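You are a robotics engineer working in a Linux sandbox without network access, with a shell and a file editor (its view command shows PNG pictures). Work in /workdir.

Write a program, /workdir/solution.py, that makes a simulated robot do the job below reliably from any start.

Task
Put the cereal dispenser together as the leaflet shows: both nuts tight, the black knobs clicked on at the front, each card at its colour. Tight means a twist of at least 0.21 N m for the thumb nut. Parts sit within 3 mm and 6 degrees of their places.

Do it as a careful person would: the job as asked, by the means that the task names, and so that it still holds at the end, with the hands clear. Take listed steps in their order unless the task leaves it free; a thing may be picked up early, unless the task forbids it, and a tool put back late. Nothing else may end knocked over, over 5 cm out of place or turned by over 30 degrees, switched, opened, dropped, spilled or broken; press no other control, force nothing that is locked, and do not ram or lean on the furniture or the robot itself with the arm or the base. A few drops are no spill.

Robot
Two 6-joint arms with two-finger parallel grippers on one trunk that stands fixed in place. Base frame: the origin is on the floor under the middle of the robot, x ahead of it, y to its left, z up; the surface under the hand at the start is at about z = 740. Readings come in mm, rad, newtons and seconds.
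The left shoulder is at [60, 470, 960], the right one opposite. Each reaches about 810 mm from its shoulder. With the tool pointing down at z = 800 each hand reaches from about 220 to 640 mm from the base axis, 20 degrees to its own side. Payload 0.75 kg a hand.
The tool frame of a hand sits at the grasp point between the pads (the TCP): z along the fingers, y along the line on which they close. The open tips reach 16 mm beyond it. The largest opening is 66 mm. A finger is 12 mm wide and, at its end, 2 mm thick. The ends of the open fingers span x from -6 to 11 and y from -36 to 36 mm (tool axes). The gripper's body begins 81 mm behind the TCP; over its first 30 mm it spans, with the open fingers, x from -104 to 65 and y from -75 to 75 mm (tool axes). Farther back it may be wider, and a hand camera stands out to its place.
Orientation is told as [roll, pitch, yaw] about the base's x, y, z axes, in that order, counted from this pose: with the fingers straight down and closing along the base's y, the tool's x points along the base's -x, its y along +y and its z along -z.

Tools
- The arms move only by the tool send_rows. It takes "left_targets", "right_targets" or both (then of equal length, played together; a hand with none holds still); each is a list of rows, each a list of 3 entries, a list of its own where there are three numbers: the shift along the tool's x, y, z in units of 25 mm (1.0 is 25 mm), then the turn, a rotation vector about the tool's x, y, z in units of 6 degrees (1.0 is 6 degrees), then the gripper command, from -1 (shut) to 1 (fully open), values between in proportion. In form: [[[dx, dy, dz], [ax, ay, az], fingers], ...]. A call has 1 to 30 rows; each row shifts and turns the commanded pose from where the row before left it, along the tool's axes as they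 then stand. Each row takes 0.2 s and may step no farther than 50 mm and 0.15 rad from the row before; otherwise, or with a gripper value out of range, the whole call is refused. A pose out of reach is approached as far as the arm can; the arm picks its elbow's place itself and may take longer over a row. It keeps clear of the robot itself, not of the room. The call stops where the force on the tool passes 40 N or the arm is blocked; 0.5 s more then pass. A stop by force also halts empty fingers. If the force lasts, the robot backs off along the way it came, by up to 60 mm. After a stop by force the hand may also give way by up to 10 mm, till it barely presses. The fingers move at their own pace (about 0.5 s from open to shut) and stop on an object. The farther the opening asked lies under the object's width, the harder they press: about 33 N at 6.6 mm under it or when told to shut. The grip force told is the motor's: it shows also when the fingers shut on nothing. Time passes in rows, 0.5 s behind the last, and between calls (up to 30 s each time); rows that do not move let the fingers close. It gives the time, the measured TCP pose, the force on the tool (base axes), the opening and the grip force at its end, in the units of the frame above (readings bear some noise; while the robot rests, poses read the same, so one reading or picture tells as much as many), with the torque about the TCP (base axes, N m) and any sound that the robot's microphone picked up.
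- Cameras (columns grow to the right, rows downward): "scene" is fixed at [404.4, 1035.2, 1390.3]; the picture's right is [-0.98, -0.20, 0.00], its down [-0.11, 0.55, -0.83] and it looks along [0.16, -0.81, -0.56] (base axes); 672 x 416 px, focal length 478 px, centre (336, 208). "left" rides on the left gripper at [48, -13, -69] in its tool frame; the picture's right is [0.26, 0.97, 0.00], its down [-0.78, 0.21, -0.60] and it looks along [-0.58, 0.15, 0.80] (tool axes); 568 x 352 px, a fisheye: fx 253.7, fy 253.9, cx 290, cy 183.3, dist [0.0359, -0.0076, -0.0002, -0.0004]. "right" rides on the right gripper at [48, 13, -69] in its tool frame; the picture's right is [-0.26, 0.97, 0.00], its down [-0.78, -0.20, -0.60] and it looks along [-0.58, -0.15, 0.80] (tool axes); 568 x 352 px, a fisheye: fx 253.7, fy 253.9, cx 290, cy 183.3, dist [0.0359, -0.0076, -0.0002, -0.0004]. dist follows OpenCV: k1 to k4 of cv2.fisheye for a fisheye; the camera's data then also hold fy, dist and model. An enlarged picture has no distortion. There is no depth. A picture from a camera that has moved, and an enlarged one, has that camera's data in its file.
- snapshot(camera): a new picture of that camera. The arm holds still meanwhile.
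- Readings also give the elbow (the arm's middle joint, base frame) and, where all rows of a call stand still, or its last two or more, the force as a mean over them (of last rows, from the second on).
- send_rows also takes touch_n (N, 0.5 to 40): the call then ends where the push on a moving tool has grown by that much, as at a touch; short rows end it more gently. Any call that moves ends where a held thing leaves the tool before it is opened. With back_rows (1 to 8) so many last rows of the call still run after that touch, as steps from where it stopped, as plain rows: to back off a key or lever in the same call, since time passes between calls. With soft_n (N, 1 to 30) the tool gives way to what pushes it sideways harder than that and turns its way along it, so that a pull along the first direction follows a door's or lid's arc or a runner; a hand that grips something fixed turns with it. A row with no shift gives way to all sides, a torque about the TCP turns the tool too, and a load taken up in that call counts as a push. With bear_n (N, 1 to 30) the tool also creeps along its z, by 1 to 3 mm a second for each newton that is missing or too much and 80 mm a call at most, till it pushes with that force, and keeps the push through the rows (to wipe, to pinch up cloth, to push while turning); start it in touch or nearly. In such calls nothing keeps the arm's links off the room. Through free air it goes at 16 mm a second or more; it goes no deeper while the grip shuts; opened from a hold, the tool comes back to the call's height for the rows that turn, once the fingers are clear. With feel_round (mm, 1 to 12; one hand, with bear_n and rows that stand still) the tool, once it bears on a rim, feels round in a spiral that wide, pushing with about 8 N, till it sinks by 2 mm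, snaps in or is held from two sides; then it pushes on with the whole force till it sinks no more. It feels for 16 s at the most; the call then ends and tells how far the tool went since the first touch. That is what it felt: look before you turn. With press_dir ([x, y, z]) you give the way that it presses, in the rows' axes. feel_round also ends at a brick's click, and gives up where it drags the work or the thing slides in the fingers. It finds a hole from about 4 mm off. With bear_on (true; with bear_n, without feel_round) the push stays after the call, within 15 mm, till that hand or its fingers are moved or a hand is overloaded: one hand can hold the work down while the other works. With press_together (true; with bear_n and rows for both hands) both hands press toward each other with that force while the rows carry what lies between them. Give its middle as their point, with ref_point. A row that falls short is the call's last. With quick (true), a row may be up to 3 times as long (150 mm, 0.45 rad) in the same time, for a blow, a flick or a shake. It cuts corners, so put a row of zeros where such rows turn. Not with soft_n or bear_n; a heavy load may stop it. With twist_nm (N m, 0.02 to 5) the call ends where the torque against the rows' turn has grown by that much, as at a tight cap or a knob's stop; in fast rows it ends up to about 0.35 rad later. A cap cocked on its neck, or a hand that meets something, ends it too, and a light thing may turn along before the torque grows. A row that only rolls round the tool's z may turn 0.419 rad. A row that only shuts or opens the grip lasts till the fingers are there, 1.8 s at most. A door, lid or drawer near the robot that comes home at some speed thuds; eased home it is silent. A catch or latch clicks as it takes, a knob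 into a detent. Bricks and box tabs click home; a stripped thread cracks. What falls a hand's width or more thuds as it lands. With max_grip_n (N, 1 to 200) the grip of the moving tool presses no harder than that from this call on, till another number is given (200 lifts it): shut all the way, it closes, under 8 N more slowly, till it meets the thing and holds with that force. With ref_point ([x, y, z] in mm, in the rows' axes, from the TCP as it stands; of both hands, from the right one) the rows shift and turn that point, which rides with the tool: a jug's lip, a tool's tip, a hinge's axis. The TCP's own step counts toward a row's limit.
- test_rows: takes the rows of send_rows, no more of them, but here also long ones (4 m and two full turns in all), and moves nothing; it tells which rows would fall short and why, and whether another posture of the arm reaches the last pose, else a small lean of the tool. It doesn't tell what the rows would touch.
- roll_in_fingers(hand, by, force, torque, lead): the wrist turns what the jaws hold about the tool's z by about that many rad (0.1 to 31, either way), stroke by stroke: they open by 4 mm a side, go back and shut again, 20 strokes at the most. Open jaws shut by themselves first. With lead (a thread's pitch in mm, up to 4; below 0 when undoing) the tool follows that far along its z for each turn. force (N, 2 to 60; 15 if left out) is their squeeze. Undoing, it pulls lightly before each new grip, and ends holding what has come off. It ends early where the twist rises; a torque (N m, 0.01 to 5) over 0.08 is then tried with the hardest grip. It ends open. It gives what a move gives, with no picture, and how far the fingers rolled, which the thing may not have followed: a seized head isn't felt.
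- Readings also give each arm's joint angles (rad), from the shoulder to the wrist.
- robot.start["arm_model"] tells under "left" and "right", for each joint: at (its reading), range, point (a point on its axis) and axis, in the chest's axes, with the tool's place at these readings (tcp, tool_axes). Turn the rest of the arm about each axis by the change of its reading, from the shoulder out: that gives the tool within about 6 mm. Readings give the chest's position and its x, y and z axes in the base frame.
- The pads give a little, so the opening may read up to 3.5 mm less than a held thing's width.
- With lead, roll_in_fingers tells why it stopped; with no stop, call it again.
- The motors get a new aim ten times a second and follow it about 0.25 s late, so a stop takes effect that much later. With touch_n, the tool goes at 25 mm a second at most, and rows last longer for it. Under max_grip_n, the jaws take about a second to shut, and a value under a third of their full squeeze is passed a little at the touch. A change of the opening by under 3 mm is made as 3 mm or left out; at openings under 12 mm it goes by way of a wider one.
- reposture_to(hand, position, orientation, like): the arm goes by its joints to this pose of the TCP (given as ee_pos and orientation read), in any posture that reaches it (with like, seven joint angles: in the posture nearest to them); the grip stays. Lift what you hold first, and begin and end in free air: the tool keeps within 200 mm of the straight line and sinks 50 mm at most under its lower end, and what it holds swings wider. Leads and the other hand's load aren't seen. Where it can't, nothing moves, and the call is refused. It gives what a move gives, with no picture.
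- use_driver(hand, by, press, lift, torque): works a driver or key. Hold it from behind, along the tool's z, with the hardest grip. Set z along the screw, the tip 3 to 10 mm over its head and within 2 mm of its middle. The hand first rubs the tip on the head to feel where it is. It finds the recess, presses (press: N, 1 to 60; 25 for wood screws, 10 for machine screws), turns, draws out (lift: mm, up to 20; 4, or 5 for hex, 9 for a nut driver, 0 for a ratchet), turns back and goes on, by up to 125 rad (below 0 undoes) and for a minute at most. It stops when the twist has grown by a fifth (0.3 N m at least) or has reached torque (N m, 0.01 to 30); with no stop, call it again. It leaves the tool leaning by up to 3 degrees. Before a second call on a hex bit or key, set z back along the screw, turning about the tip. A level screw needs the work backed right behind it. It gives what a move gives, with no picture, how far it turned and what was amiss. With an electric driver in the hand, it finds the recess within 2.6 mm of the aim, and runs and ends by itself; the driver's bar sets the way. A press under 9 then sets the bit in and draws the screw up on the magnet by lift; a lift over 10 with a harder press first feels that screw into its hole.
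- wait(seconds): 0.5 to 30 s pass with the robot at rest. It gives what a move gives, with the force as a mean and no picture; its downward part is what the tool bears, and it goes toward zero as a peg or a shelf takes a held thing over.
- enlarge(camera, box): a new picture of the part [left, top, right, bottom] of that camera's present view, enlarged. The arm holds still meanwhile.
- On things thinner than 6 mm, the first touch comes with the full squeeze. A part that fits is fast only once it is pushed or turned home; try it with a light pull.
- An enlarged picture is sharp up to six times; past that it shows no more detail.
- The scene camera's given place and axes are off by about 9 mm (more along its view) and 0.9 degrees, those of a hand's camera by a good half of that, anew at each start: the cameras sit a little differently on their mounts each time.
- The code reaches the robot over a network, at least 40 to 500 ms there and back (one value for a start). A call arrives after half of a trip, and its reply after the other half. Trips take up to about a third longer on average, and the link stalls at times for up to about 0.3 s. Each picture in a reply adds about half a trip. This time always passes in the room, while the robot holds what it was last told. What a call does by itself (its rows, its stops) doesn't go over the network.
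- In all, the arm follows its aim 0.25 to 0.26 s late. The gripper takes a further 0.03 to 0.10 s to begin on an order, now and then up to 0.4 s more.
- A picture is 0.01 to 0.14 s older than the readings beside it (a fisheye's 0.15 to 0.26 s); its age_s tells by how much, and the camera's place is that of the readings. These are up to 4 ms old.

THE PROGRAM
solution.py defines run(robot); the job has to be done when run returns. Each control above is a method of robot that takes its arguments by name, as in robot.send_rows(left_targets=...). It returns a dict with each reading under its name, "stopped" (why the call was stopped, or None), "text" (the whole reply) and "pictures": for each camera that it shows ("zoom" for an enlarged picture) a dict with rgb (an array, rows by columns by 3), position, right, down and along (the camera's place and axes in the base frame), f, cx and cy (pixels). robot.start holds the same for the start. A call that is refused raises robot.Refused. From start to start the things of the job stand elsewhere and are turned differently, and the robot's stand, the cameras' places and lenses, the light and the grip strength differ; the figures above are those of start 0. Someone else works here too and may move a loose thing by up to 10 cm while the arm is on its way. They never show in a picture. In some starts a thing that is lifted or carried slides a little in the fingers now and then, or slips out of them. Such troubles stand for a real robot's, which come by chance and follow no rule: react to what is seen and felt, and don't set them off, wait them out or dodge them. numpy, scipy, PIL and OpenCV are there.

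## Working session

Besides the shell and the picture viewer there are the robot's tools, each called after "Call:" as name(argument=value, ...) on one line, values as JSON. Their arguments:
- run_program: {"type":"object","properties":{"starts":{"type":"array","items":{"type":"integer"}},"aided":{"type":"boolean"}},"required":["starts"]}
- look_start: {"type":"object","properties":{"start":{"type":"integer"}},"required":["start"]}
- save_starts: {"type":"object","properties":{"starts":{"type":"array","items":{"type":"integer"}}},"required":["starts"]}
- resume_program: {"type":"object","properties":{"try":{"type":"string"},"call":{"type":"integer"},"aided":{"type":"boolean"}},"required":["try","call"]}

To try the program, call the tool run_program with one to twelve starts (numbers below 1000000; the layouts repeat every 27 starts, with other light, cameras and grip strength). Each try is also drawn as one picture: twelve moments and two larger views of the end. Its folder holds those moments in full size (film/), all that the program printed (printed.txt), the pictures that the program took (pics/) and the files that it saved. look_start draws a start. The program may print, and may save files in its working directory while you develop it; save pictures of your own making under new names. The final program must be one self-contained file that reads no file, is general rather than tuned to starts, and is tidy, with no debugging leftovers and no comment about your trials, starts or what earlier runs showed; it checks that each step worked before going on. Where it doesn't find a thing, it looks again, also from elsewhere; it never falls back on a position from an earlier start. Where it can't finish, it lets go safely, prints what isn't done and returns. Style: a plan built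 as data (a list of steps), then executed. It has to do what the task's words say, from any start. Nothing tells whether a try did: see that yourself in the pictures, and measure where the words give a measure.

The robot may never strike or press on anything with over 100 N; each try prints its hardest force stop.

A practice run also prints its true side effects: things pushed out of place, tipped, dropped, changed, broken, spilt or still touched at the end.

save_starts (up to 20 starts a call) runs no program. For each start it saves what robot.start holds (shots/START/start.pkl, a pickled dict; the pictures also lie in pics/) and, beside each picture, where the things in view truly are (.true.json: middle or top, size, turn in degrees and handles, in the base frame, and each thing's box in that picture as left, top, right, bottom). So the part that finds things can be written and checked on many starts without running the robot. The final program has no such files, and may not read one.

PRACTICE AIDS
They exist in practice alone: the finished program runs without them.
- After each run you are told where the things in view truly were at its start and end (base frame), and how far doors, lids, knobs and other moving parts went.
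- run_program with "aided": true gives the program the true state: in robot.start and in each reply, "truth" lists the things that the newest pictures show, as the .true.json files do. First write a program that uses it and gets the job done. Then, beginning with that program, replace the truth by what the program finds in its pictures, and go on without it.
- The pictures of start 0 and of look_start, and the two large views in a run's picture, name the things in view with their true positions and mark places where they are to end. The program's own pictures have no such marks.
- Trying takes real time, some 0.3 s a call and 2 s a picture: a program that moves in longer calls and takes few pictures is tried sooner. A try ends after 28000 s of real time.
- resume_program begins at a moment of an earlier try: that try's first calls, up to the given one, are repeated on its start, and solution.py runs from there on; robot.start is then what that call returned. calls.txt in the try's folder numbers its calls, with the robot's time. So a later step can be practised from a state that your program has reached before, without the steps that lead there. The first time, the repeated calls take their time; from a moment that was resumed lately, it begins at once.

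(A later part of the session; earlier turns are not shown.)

```bash
cd /workdir; ls; wc -l src/*.py dev/*.py; cat solution.py; cat src/a_geometry.py src/b_shapes.py
```

```text
dev
lay.py
mont.py
pics
runs
shots
solution.py
src
start0
   127 src/a_geometry.py
   127 src/b_shapes.py
   214 src/c_parts.py
   258 src/d_vision.py
   272 src/e_arm.py
   176 src/f_world.py
   185 src/g_room.py
   316 src/h_looks.py
   170 src/i_grips.py
   174 src/j_moves.py
   149 src/k_stand.py
   128 src/l_steps.py
    81 dev/base.py
    33 dev/calib.py
    28 dev/calib2.py
    62 dev/fake.py
    17 dev/fing.py
    22 dev/fing2.py
    27 dev/fing3.py
    65 dev/fing4.py
    13 dev/fkfit.py
    76 dev/harness.py
    16 dev/hy.py
     6 dev/hy2.py
    34 dev/lay.py
    30 dev/lib.py
    67 dev/m8.py
    16 dev/m8b.py
    14 dev/m8c.py
    14 dev/m8d.py
    11 dev/meas.py
    59 dev/measure.py
    77 dev/pmodels.py
    11 dev/rect.py
    10 dev/s12.py
    10 dev/show.py
    42 dev/t1.py
    24 dev/t2.py
    75 dev/t3.py
    14 dev/t4.py
    10 dev/t5.py
    21 dev/t6.py
     8 dev/v8.py
    14 dev/vf.py
  3303 total
import sys
sys.path.insert(0,'/workdir/dev')
from harness import *
def run(robot):
    drive(robot,4)
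import contextlib
import functools
import itertools
import math
from dataclasses import dataclass

import cv2
import numpy as np
from scipy.spatial import ConvexHull
from scipy.spatial.transform import Rotation

cv2.setNumThreads(1)

# ------------------------------------------------------------------------------------------------
# Geometry. Lengths are in mm, angles in rad, poses are 4 x 4 matrices.
# ------------------------------------------------------------------------------------------------

TABLE = 740.0
DEG = math.pi / 180
UP = np.array([0.0, 0.0, 1.0])
norm = np.linalg.norm


def rx(a):
    c, s = math.cos(a), math.sin(a)
    return np.array([[1, 0, 0], [0, c, -s], [0, s, c]])


def ry(a):
    c, s = math.cos(a), math.sin(a)
    return np.array([[c, 0, s], [0, 1, 0], [-s, 0, c]])


def rz(a):
    c, s = math.cos(a), math.sin(a)
    return np.array([[c, -s, 0], [s, c, 0], [0, 0, 1]])


def rot(vector):
    return cv2.Rodrigues(np.asarray(vector, float))[0]


def rotvec(R):
    return Rotation.from_matrix(R).as_rotvec()


def pose(p=(0, 0, 0), R=None):
    T = np.eye(4)
    T[:3, 3] = p
    if R is not None:
        T[:3, :3] = R
    return T


def inv(T):
    return pose(-T[:3, :3].T @ T[:3, 3], T[:3, :3].T)


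def apply(T, points):
    return np.asarray(points, float) @ T[:3, :3].T + T[:3, 3]


def shifted(T, by):
    return pose(by) @ T


def on_table(x, y, yaw):
    return pose((x, y, TABLE), rz(yaw))


def yaw_of(T):
    return math.atan2(T[1, 0] - T[0, 1], T[0, 0] + T[1, 1])


def wrap(a, period=2 * math.pi):
    return (a + period / 2) % period - period / 2


def unit(v):
    return np.asarray(v, float) / (norm(v) + 1e-12)


def angle_between(a, b):
    return math.acos(min(1.0, max(-1.0, float(unit(a) @ unit(b)))))


def skew(v):
    return np.array([[0, -v[2], v[1]], [v[2], 0, -v[0]], [-v[1], v[0], 0]])


def motion(twist, pivot):
    """The rigid motion that turns by twist[3:] about the pivot and shifts by twist[:3]."""
    R = rot(twist[3:])
    return pose(pivot - R @ pivot + twist[:3], R)


def twist_of(D, pivot):
    return np.r_[apply(D, pivot) - pivot, rotvec(D[:3, :3])]


def carry(T, pivot):
    """The matrix that takes a small twist in the axes of T to one about the pivot."""
    R = T[:3, :3]
    return np.block([[R, skew(T[:3, 3] - pivot) @ R], [np.zeros((3, 3)), R]])


def spread(T, shift, turn, pivot):
    """Covariance about the pivot for standard deviations (mm, degrees) given in the axes of T."""
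    A = carry(T, pivot) * np.r_[np.broadcast_to(shift, 3), np.broadcast_to(turn, 3) * DEG]
    return A @ A.T


def blend(A, B, share):
    D = inv(A) @ B
    return A @ pose(D[:3, 3] * share, rot(rotvec(D[:3, :3]) * share))


def apart(A, B):
    return norm(A[:3, 3] - B[:3, 3]), norm(rotvec(A[:3, :3].T @ B[:3, :3]))


def gap(a, b):
    """How far two convex polygons are apart, at least; negative if they overlap."""
    sides = np.vstack([a - np.roll(a, 1, 0), b - np.roll(b, 1, 0)])
    normals = sides[:, ::-1] * [1, -1] / norm(sides, axis=1, keepdims=True)
    p, q = a @ normals.T, b @ normals.T
    return float(np.maximum(p.min(0) - q.max(0), q.min(0) - p.max(0)).max())
# ------------------------------------------------------------------------------------------------
# Shapes: the edges that a camera sees, and convex solids for hiding and for clearance.
# ------------------------------------------------------------------------------------------------


def rect(hx, hy, z, x=0.0, y=0.0):
    return np.array([[x + hx, y + hy, z], [x - hx, y + hy, z], [x - hx, y - hy, z], [x + hx, y - hy, z]], float)


def circle(centre, r, axis=UP, n=24):
    u = unit(np.cross(axis, [0.0, 1.0, 0.0] if abs(axis[1]) < 0.9 else [1.0, 0.0, 0.0]))
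    v = np.cross(axis, u)
    a = np.arange(n)[:, None] * 2 * math.pi / n
    return np.asarray(centre, float) + r * (np.cos(a) * u + np.sin(a) * v)


class Shape:
    def __init__(self, clear=False):
        self.clear = clear
        self.edges, self.rods, self.hulls = [], [], []
        self.outline = []       # the level edges that it is searched by
        self.marks = []         # the edges that tell which way round it stands

    def line(self, a, b):
        self.edges.append((a, b))

    def loop(self, points, outline=False):
        sides = list(zip(points, np.roll(points, -1, 0)))
        self.edges += sides
        if outline:
            self.outline += sides

    def ring(self, centre, r, axis=UP, outline=False):
        self.loop(circle(centre, r * 1.006, axis), outline)

    def solid(self, *point_sets):
        self.hulls.append(np.vstack(point_sets))

    def block(self, x0, x1, y0, y1, z0, z1):
        self.solid(list(itertools.product((x0, x1), (y0, y1), (z0, z1))))

    def sides(self, low, high):
        self.edges += list(zip(low, high))

    def rod(self, a, b, r):
        a, b = np.array(a, float), np.array(b, float)
        self.rods.append((a, b, r))
        self.solid(circle(a, r, unit(b - a), 10), circle(b, r, unit(b - a), 10))

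    def frame(self, hx, hy, holes, z0, z1, y=0.0):
        """A plate with a row of holes (x, half length, y, half width) through it."""
        ends = [-hx] + [e for h in holes for e in (h[0] - h[1], h[0] + h[1])] + [hx]
        for x0, x1 in zip(ends[::2], ends[1::2]):
            self.block(x0, x1, y - hy, y + hy, z0, z1)
        self.block(-hx, hx, y - hy, holes[0][2] - holes[0][3], z0, z1)
        self.block(-hx, hx, holes[0][2] + holes[0][3], y + hy, z0, z1)

    def segments(self, eye):
        """All edges as (n, 2, 3), with the outlines of the rods as seen from the eye."""
        found = list(self.edges)
        for a, b, r in self.rods:
            axis = unit(b - a)
            out = eye - a - axis * ((eye - a) @ axis)
            c = min(0.999, r / (norm(out) + 1e-9))
            for s in (-1, 1):
                offset = r * (c * unit(out) + s * math.sqrt(1 - c * c) * np.cross(axis, unit(out)))
                found.append((a + offset, b + offset))
        return np.array(found, float).reshape(-1, 2, 3)

    def planes(self):
        """(solids, faces, 4): a point is inside a solid where all of n . x + d are negative."""
        faces = [np.unique(ConvexHull(h).equations.round(4), axis=0) for h in self.hulls]
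        most = max(len(f) for f in faces)
        return np.array([np.vstack([f] + [f[:1]] * (most - len(f))) for f in faces], np.float32)

    def bounds(self):
        corners = np.vstack(self.hulls or self.edges)
        return corners.min(0), corners.max(0)

    def middle(self):
        return sum(self.bounds) / 2

    def radius(self):
        return norm(self.bounds[1] - self.middle)

    def hides(self, eye, points, margin):
        """Which points lie behind or in a solid that is grown by the margin."""
        planes = self.planes
        rays = points - eye
        length = norm(rays, axis=1)
        along = np.clip(rays @ (self.middle - eye) / length ** 2, 0, 1)
        near = norm(eye + rays * along[:, None] - self.middle, axis=1) < self.radius + abs(margin)
        hidden = np.zeros(len(points), bool)
        if near.any():
            start = (planes[..., :3] @ eye + planes[..., 3] - margin).astype(np.float32)[..., None]
            rate = planes[..., :3] @ rays[near].T.astype(np.float32) + np.float32(1e-9)
            cross = -start / rate
            enter = np.where(rate < 0, cross, 0).max(1)
            leave = np.where(rate > 0, cross, 1).min(1)
            hidden[near] = ((enter < leave) & (enter < 1) & (leave > 0)).any(0)
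        return hidden

    def distance(self, points):
        """A lower bound of each point's distance from the solids, negative inside."""
        planes = self.planes
        return (planes[..., :3] @ points.T.astype(np.float32) + planes[..., 3:]).max(1).min(0)

    @functools.lru_cache(None)
    def skin(self, spacing):
        """Points spread over the faces of the solids."""
        points = []
        for hull in self.hulls:
            for corners in hull[ConvexHull(hull).simplices]:
                n = math.ceil(norm(corners - np.roll(corners, 1, 0), axis=1).max() / spacing)
                points.append([(i, j, n - i - j) for i in range(n + 1) for j in range(n + 1 - i)] @ corners / n)
        points = np.vstack(points)
        return np.vstack(self.hulls + [points[np.unique((points / spacing).round(), axis=0, return_index=True)[1]]])

    def marks_alone(self):
        alone = Shape()
        alone.edges, alone.hulls = self.marks, self.hulls
        return alone
```

```bash
cd /workdir; cat src/c_parts.py src/e_arm.py
```

```text
# ------------------------------------------------------------------------------------------------
# The kit. Each part's frame lies under its middle as it rests on the table; -y is its front.
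# ------------------------------------------------------------------------------------------------

STATION, POST, AXIS = 58.0, 125.0, 20.0     # the stand's two stations and posts, and their y
POST_TOP, STUD_TOP = 107.0, 132.5
BRIDGE_TOP = POST_TOP + 12
CHUTE_FOOT = BRIDGE_TOP - 24
SHAFT_Z = CHUTE_FOOT + 55
HOPPER_FOOT = CHUTE_FOOT + 84 - 10
PADDLES = 9.35      # the y of the paddles' middle on their wheel
FORWARD = np.array([0.0, 1.0, 0.0])


def stand_shape():
    s = Shape()
    s.loop(rect(143, 65, 0))
    s.loop(rect(143, 17.5, 18, 0, -47.5))
    s.line((-143, 65, 12), (143, 65, 12))
    s.loop(rect(101, 29, 12, 0, AXIS), True)
    s.loop(rect(101, 29, 6, 0, AXIS))
    s.outline += list(zip(rect(143, 65, 12), np.roll(rect(143, 65, 12), -1, 0)))
    s.block(-143, 143, -65, 65, 0, 6)
    s.frame(143, 65, [(0, 101, AXIS, 29)], 0, 12)
    s.block(-143, 143, -65, -30, 0, 18)
    for k in (-1, 1):
        s.line((k * 143, -30, 12), (k * 143, 65, 12))
        s.line((k * 143, 65, 0), (k * 143, 65, 12))
        s.line((k * 143, -65, 0), (k * 143, -65, 18))
        s.loop(rect(28.6, 2.5, 18, k * STATION, -50))
        s.loop(np.array([(k * STATION + x, -65.2, z) for x, z in ((-28, 3), (28, 3), (28, 15), (-28, 15))]))
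        for r, low, high in ((9, 12, POST_TOP), (4, POST_TOP, STUD_TOP)):
            s.rod((k * POST, AXIS, low), (k * POST, AXIS, high), r)
            s.ring((k * POST, AXIS, high), r if r > 4 else 3.4)
        s.ring((k * POST, AXIS, 12), 9)
    return s


def pan_shape():
    s = Shape()
    s.loop(rect(99.5, 27.5, 18), True)
    s.loop(rect(100, 28, 1.5))
    s.loop(rect(97.3, 25.3, 2.8))
    s.frame(100, 28, [(0, 98.5, 0, 26.5)], 0.5, 17.6)
    return s


def bridge_shape():
    s = Shape()
    for half, x in (((141, 29.5), 0), ((23, 23), -STATION), ((23, 23), STATION)):
        low, high = rect(*half, 0, x), rect(*half, 12, x)
        s.loop(high, True)
        s.loop(low)
        s.sides(low, high)
    for k in (-1, 1):
        s.ring((k * POST, 0, 12), 4.6)
    s.frame(141, 29.5, [(k * STATION, 23, 0, 23) for k in (-1, 1)], 0, 12)
    return s


def box_shape(hx, hy, height):
    s = Shape()
    low, high = rect(hx, hy, 0), rect(hx, hy, height)
    s.loop(high, True)
    s.loop(low)
    s.sides(low, high)
    s.solid(low, high)
    return s


def full_rack_shape():
    s = box_shape(40, 42, 16)
    for k in (-1, 1):
        low, high = rect(28, 2, 16, 0, k * 24), rect(28, 2, 47, 0, k * 24)
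        s.loop(high, True)
        s.loop(low)
        s.sides(low, high)
        s.solid(low, high)
    return s


def nut_shape():
    s = Shape()
    for r, low, high in ((8.3, 0, 5), (14.2, 5, 15)):
        s.rod((0, 0, low), (0, 0, high), r)
        s.ring((0, 0, low), r)
    s.ring((0, 0, 15), 14.2, outline=True)
    s.ring((0, 0, 15), 4.1, outline=True)
    return s


def chute_shape():
    s = Shape()
    for k in (-1, 1):
        for r in (29, 26):
            top = [((k * r, -r, 84), (k * r, r, 84))] + [((m * 5.5, k * r, 84), (m * r, k * r, 84)) for m in (-1, 1)]
            slot = [((m * 5.5, k * r, 84), (m * 5.5, k * r, 50)) for m in (-1, 1)]
            slot.append(((-5.5, k * r, 50), (5.5, k * r, 50)))
            s.edges += top + slot
            s.outline += top
            s.marks += slot + [((k * r, -4, 84), (k * r, 4, 84))]
        s.block(k * 26, k * 29, -29, 29, 24, 84)
        s.block(-29, 29, k * 26, k * 29, 24, 50)
        for m in (-1, 1):
            s.block(m * 5.5, m * 29, k * 26, k * 29, 24, 84)
            s.line((m * 5.5, k * 26, 84), (m * 5.5, k * 29, 84))
    s.loop(rect(28.8, 28.8, 24))
    s.loop(rect(29, 29, 27.8))
    s.loop(rect(20.2, 20.2, 0))
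    s.sides(rect(29, 29, 24), rect(29, 29, 84))
    s.solid(rect(20.2, 20.2, 0), rect(22.5, 22.5, 12), rect(22.5, 22.5, 24))
    s.block(-29, 29, -29, 29, 24, 28)
    return s


def wheel_shape():
    s = Shape()
    for a, b in ((-40.5, -14.5), (33.2, 40.5)):
        s.rod((0, a, 20), (0, b, 20), 5)
    for y in (-40.5, 40.5):
        s.ring((0, y, 20), 4.6, FORWARD)
    for k in range(6):
        T = pose((0, 0, 20), ry(k * math.pi / 3))
        faces = [apply(T, [(5, -14.5, t), (22.4, -14.5, t), (22.4, 33.2, t), (5, 33.2, t)]) for t in (-1.3, 1.3)]
        for face in faces:
            s.sides(face[:-1], face[1:])
        s.solid(*faces, apply(T, [(0, -14.5, 0), (0, 33.2, 0)]))
    for k in (-1, 1):
        corners = [(k * 5, -14.5, 20), (k * 22.4, -14.5, 20), (k * 22.4, 33.2, 20), (k * 5, 33.2, 20)]
        s.outline += list(zip(corners, corners[1:]))
        s.outline += [((k * 5, -40, 20), (k * 5, -14.5, 20)), ((k * 11.2, -14.5, 39), (k * 11.2, 33.2, 39))]
        s.marks += [((k * 4.8, -40, 21.5), (k * 4.8, -24, 21.5)), ((k * 3.5, -40.5, 23.5), (0, -40.5, 24.8))]
    return s


def knob_shape():
    s = Shape()
    s.rod((0, 0, 0), (0, 0, 20.5), 16.2)
    s.ring((0, 0, 20.5), 16.2, outline=True)
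    s.ring((0, 0, 0), 16.2)
    s.ring((0, 0, 22), 14.9)
    return s


def hopper_shape():
    s = Shape(clear=True)
    for half, z, outline in ((48, 98, True), (45, 98, True), (32.4, 0, True), (26.3, 10, True), (29.3, 10, False)):
        s.loop(rect(half, half, z), outline)
    s.sides(rect(47.2, 47.2, 45), rect(47.2, 47.2, 98))
    s.sides(rect(29.2, 29.2, 11.3), rect(47.2, 47.2, 45))
    s.sides(rect(31.6, 31.6, 0), rect(31.6, 31.6, 11.3))
    s.frame(48, 48, [(0, 45, 0, 45)], 45, 98)
    s.solid(rect(32.4, 32.4, 0), rect(32.4, 32.4, 12), rect(48, 48, 45))
    return s


def lid_shape():
    s = Shape()
    s.loop(rect(50, 50, 10.9), True)
    s.loop(rect(50, 50, 7.7))
    s.loop(rect(43.5, 43.5, 0))
    s.block(-50, 50, -50, 50, 7.7, 10.9)
    s.block(-43.5, 43.5, -43.5, 43.5, 0, 7.7)
    for r, low, high in ((7.9, 10.9, 18.7), (11.8, 18.7, 31.6)):
        s.rod((0, 0, low), (0, 0, high), r)
        s.ring((0, 0, low), r)
    s.ring((0, 0, 31.6), 11.8, outline=True)
    return s


def leaflet_shape():
    s = Shape()
    low, high = np.array([(-210.4, 0, 2), (210.4, 0, 2)]), np.array([(-210.4, 157, 253), (210.4, 157, 253)])
    s.loop(np.vstack([low, high[::-1]]))
    s.outline += [tuple(low), tuple(high)]
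    steps = [low + (high - low) * k / 6 for k in range(7)]
    for a, b in zip(steps, steps[1:]):
        s.solid(a, b, a * [1, 1, 0], b * [1, 1, 0])
    return s


@dataclass(eq=False)
class Kind:
    name: str
    shape: Shape
    period: float       # the turn about its upright after which it looks the same; 0 if it is round
    count: int
    plain: float = 1.0  # how plainly its edges show

    def variants(self, T):
        """The poses that the thing can't be told apart in."""
        turns = round(2 * math.pi / self.period) if self.period else 1
        return [T @ pose(R=rz(k * self.period)) for k in range(turns)]

    def footprint(self, T):
        (x0, y0, _), (x1, y1, _) = self.shape.bounds
        corners = circle((0, 0, 0), x1, n=8) if not self.period else [(x0, y0, 0), (x1, y0, 0), (x1, y1, 0), (x0, y1, 0)]
        return apply(T, corners)[:, :2]


STAND = Kind("stand", stand_shape(), 2 * math.pi, 1)
BRIDGE = Kind("bridge", bridge_shape(), math.pi, 1)
PAN = Kind("pan", pan_shape(), math.pi, 1)
FULL_RACK = Kind("rack", full_rack_shape(), math.pi, 1)
RACK = Kind("rack", box_shape(40, 42, 16), math.pi, 1)
CARD = Kind("card", box_shape(28, 2, 42), 2 * math.pi, 2)
NUT = Kind("nut", nut_shape(), 0, 2)
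CHUTE = Kind("chute", chute_shape(), math.pi, 2)
WHEEL = Kind("wheel", wheel_shape(), 2 * math.pi, 2)
KNOB = Kind("knob", knob_shape(), 0, 2)
HOPPER = Kind("hopper", hopper_shape(), math.pi / 2, 2, 0.65)
LID = Kind("lid", lid_shape(), math.pi / 2, 2)
LEAFLET = Kind("leaflet", leaflet_shape(), 2 * math.pi, 1)
KIT = STAND, BRIDGE, PAN, LID, CHUTE, FULL_RACK, WHEEL, HOPPER, KNOB, NUT
# ------------------------------------------------------------------------------------------------
# One arm: its kinematics with calibrated errors, its hand's shape, and moves that allow for friction.
# ------------------------------------------------------------------------------------------------

DOWN = np.diag([-1.0, 1.0, -1.0])
UPPER_ARM, FOREARM, WRIST = np.array([59.55, 0.0, 300.0]), 300.0, 199.7
LOWEST = np.array([-2.0, -1.6, 0.5, -2.95, 0.22, -2.95])
HIGHEST = np.array([2.0, 1.17, 2.95, 2.95, 2.13, 2.95])
WIDE = 66.0
# Standard deviations of an arm's errors: the joints' zeros, the shoulder's pose, the tool's pose, and
# what the joints stray beyond that from one posture to the next.
STRAY = np.array([0.7, 1.0, 1.0, 2.0, 2.0, 2.0]) * 1e-3
ARM_DOUBT = np.r_[np.array([1, 1, 1, 3.5, 3.5, 3.5]) * DEG, [2.0] * 3, [0.3 * DEG] * 3,
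                  [1.0] * 3, [0.25 * DEG] * 3, STRAY]


def aimed(yaw, tilt=0.0):
    """The tool's axes: fingers down, then leaning by tilt in the direction yaw, camera trailing."""
    return rz(yaw) @ ry(-tilt) @ DOWN


def finger_point(side, width, x, z, out=0.0):
    return np.array([x, side * (width / 2 + 0.3 + 0.0962 * (16 - z) + out), z])


def finger_edges(width):
    """The straight edges of both fingers that the hand's camera sees, in the tool's frame."""
    s = Shape(clear=True)
    for k in (-1, 1):
        at = functools.partial(finger_point, k, width)
        s.line(at(7.5, 16, 1.4), at(18.3, -39.6, 20.5))
        s.line(at(7.5, 16), at(18.3, -39.6))
        s.sides([at(7.5, 16), at(-2.5, 16), at(1.15, -2), at(1.15, -2)],
                [at(-2.5, 16), at(-27.3, -53.6), at(-17.1, -53.6), at(9.8, -45.6)])
    return s


@functools.lru_cache(None)
def jaws_shape(width):
    """The solids of the fingers, in the tool's frame."""
    s = Shape()
    for k in (-1, 1):
        tip, waist, root = (16, -2.5, 7.5, 1.6), (-40, -22.5, 18.4, 21), (-81, -30, 24, 22)
        for rings in ((tip, waist), (waist, (-50, -26, 27, 22), root)):
            s.solid([finger_point(k, width, x, z, out) for z, *xs, thick in rings for x in xs for out in (0, thick)])
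    return s


@functools.lru_cache(None)
def palm_shape(sign):
    """The solids of the hand's body and its cameras, in the tool's frame."""
    s = Shape()
    s.block(-25, 25, -78, 78, -112, -81)
    s.block(-32, 32, -32, 32, -225, -112)
    s.block(-104, -30, -24, 24, -150, -81)
    s.block(34, 66, 13 * sign - 17, 13 * sign + 17, -125, -64)
    return s


def link_shapes():
    column, upper, fore = Shape(), Shape(), Shape()
    column.block(-75, 75, -75, 75, -130, 45)
    upper.block(-35, 35, -55, 55, 0, 330)
    upper.block(-35, 95, -55, 55, 265, 335)
    fore.block(-32, 32, -50, 50, -30, 200)
    fore.block(-30, 30, -42, 42, 200, 325)
    return column, upper, fore


LINKS = link_shapes()


class Frame:
    """A pose that is given in its parent's frame, and that pictures correct."""
    size = 6

    def __init__(self):
        self.parent, self.local = None, np.eye(4)

    @property
    def T(self):
        return self.local if self.parent is None else self.parent.T @ self.local

    def slopes(self, pivot):
        return carry(self.T, pivot)

    def nudge(self, by):
        self.local = self.local @ motion(by, np.zeros(3))


class Arm(Frame):
    size = len(ARM_DOUBT)

    def __init__(self, robot, side):
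        super().__init__()
        self.robot, self.side = robot, side
        self.sign = 1 if side == "right" else -1
        self.shoulder = np.array([60.0, -470.0 * self.sign, 960.0])
        self.errors = np.zeros(self.size)
        self.nudge(0.0)
        self.camera, self.held, self.lost = Frame(), None, False
        self.read(robot.start)
        self.opening, self.looked_from = min(WIDE, self.width), self.q
        self.command, self.aim, self.goal = self.reading, self.q, self.q
        self.way, self.edges = np.zeros(6), np.zeros((2, 6))

    @property
    def T(self):
        return self.tool(self.q)

    def nudge(self, by):
        self.errors = self.errors + by
        self.zeros = self.errors[:6] + self.errors[18:]
        self.base, self.tip = motion(self.errors[6:12], self.shoulder), motion(self.errors[12:18], np.zeros(3))

    def read(self, reply):
        roll, pitch, yaw = reply[f"{self.side}_orientation"]
        self.reading = pose(reply[f"{self.side}_ee_pos"], rz(yaw) @ ry(pitch) @ rx(roll) @ DOWN)
        self.q = np.delete(np.array(reply[f"{self.side}_joint angles"], float), 2)
        self.width = reply[f"{self.side}_gripper_width"]
        self.squeeze = reply[f"{self.side}_grasp_force"]
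        self.force = np.array(reply[f"{self.side}_ft_force"])
        self.reply = reply
        return reply

    def lose_aim(self):
        """After a call that set the commanded pose by itself, go on from where it is likely to be."""
        self.way, self.edges, self.lost = np.zeros(6), np.zeros((2, 6)), True
        self.aim = self.q + self.lead(self.q, self.way)
        self.command = self.links(self.aim)[0]

    def links(self, q):
        """The frames at the shoulder, elbow, wrist and tool, and the six axes, without errors."""
        turn = rz(self.sign * q[0])
        elbow = self.shoulder + turn @ ry(q[1]) @ UPPER_ARM
        fore = turn @ ry(q[1] + q[2])
        wrist = elbow + fore[:, 2] * FOREARM
        rolled = fore @ rz(self.sign * q[3])
        R = rolled @ ry(q[4]) @ rz(self.sign * q[5])
        axes = [self.sign * UP, turn[:, 1], turn[:, 1], self.sign * fore[:, 2], rolled[:, 1], self.sign * R[:, 2]]
        return pose(wrist + R[:, 2] * WRIST, R), [self.shoulder, self.shoulder, elbow, wrist, wrist, wrist], axes

    def tool(self, q):
        """Where the tool truly is at these joint readings."""
        return self.base @ self.links(q + self.zeros)[0] @ self.tip

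    def bodies(self, q, width):
        """The solids of the jaws, the palm and the links, as (shape, pose)."""
        q = q + self.zeros
        T, points, _ = self.links(q)
        turn = rz(self.sign * q[0])
        poses = pose(points[0], turn), pose(points[0], turn @ ry(q[1])), pose(points[2], turn @ ry(q[1] + q[2]))
        T = self.base @ T @ self.tip
        return [(jaws_shape(2 * round(width / 2)), T), (palm_shape(self.sign), T), *zip(LINKS, poses)]

    def slopes(self, pivot):
        """How the tool moves about the pivot with each of the errors; the first six are the joints."""
        T, points, axes = self.links(self.q + self.zeros)
        joints = np.vstack([np.cross(axes, pivot - np.array(points)).T, np.array(axes).T])
        return np.hstack([joints, carry(pose(self.shoulder), pivot), carry(T, pivot), joints])

    def solve(self, T):
        """The joint readings at which the tool truly is at T, or None."""
        T = inv(self.base) @ T @ inv(self.tip)
        x, y, z = T[:3, 3] - T[:3, 2] * WRIST - self.shoulder
        upper, crook = norm(UPPER_ARM), math.atan2(UPPER_ARM[0], UPPER_ARM[2])
        c = (x * x + y * y + z * z - upper ** 2 - FOREARM ** 2) / (2 * upper * FOREARM)
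        if abs(c) >= 1:
            return None
        bend, turn = math.acos(c), math.atan2(y, x)
        lean = math.atan2(math.hypot(x, y), z) - math.atan2(FOREARM * math.sin(bend), upper + FOREARM * c)
        M = (rz(turn) @ ry(lean + bend)).T @ T[:3, :3]
        q = np.array([self.sign * turn, lean - crook, bend + crook, self.sign * math.atan2(M[1, 2], M[0, 2]),
                      math.acos(min(1, max(-1, M[2, 2]))), self.sign * math.atan2(M[2, 1], -M[2, 0])])
        q -= self.zeros
        return q if np.all(q >= LOWEST) and np.all(q <= HIGHEST) else None

    def line(self, q, T, step=12.0):
        """Joint readings along the straight line from the tool's pose at q to T, or None."""
        start = self.tool(q)
        length, turn = apart(start, T)
        count = max(1, math.ceil(max(length, 120 * turn) / step))
        path = [q] + [self.solve(blend(start, T, k / count)) for k in range(1, count + 1)]
        if any(p is None for p in path) or np.abs(np.diff(path, axis=0)).max() > 0.6:
            return None
        return path[1:]

    def lead(self, q, way):
        """How far each joint's command has to lead it while it moves that way."""
        out = norm((self.links(q)[1][3] - self.shoulder)[:2])
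        band = np.array([0.003, 0.004 + 3.4e-5 * out, 0.009, 0.004, 0.005, 0.003])
        learnt = np.where(way > 0, self.edges[1], np.where(way < 0, self.edges[0], self.edges.mean(0)))
        return np.array([0, -5.3e-5 * out, -0.004, 0, 0, 0]) + way * band + learnt

    def rows(self, aims, opening):
        """Rows that take the commanded pose through these joint aims."""
        rows = []
        for aim in aims:
            start, end = self.command, self.links(aim)[0]
            length, turn = apart(start, end)
            count = max(1, math.ceil(max(length / 49, turn / 0.148)))
            for k in range(1, count + 1):
                T = blend(start, end, k / count)
                D = inv(self.command) @ T
                rows.append([list(D[:3, 3] / 25), list(rotvec(D[:3, :3]) / (6 * DEG)), opening / 33 - 1])
                self.command = T
        self.aim, self.opening = aims[-1], opening
        return rows

    def send(self, rows, **options):
        for first in range(0, len(rows), 30):
            reply = self.read(self.robot.send_rows(**{f"{self.side}_targets": rows[first:first + 30]}, **options))
            if reply["stopped"]:
                self.lose_aim()
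                return reply["stopped"]
        return None

    def paced(self, path, speed):
        """The path in rows of 0.2 s at this speed (mm/s), with a gentle start and end."""
        fine = np.vstack([np.linspace(a, b, 2 + int(np.abs(b - a).max() / 0.05))[1:] for a, b in zip(path, path[1:])])
        fine = np.vstack([path[:1], fine])
        poses = [self.links(q)[0] for q in fine]
        steps = [max(length, 330 * turn) + 1e-9 for length, turn in map(apart, poses, poses[1:])]
        along = np.r_[0, np.cumsum(np.maximum(steps, 220 * np.abs(np.diff(fine, axis=0)).max(1)))]
        marks, left, step = [], along[-1], min(3.0, speed / 5)
        while left > 0:
            marks.append(left)
            left -= min(step, max(12.0, left / 2))
            step = min(2.2 * step, speed / 5)
        return [np.array([np.interp(m, along, joint) for joint in fine.T]) for m in marks[::-1]]

    def follow(self, path, speed=220.0, opening=None, learn=True, start=None, **options):
        """Move through these joint readings. Tells why the robot stopped short, or None."""
        start = last = self.q if start is None else start
        self.goal, aims = path[-1], []
        for q in self.paced(np.array([start, *path]), speed):
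            moves = np.abs(q - last) > 0.0009
            self.way = np.where(moves, np.sign(q - last), self.way)
            last = np.where(moves, q, last)
            aims.append(q + self.lead(q, self.way))
        stopped = self.send(self.rows(aims, self.opening if opening is None else opening), **options)
        if learn and not stopped:
            miss = np.clip(path[-1] - self.q, -0.02, 0.02)
            far = np.abs(self.q - start).max() > 0.12
            for row, way in enumerate((-1, 1)):
                self.edges[row] += miss * np.where(self.way == way, 0.6, 0.5 if far else 0.15)
        return stopped

    def settle(self, T, tolerance=1.0, point=(0, 0, 16), tries=5):
        """Correct the last move till the point (tool axes) is where it would be with the tool at T."""
        q = self.solve(T)
        for left in range(tries, -1, -1):
            now = self.T
            miss = apply(now, point) - apply(T, point)
            miss = max(norm(miss[:2]), abs(miss[2]) / 2.5, 60 * apart(now, T)[1])
            if miss < tolerance or not left or q is None or self.follow([q], 60):
                return miss

    def grip(self, opening, **options):
        self.send(self.rows([self.aim], opening), **options)
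        return self.width

    def rest(self, seconds=0.5):
        return self.read(self.robot.wait(seconds=seconds))

    def restate(self):
        """Tell the robot anew where the hand, free in the air, is to be, so that the command is known."""
        self.lose_aim()
        angles = list(Rotation.from_matrix(self.command[:3, :3] @ DOWN).as_euler("xyz"))
        self.read(self.robot.reposture_to(hand=self.side, position=list(self.command[:3, 3]), orientation=angles,
                                          like=list(np.insert(self.q, 2, 0.0))))
        self.lost = False
```

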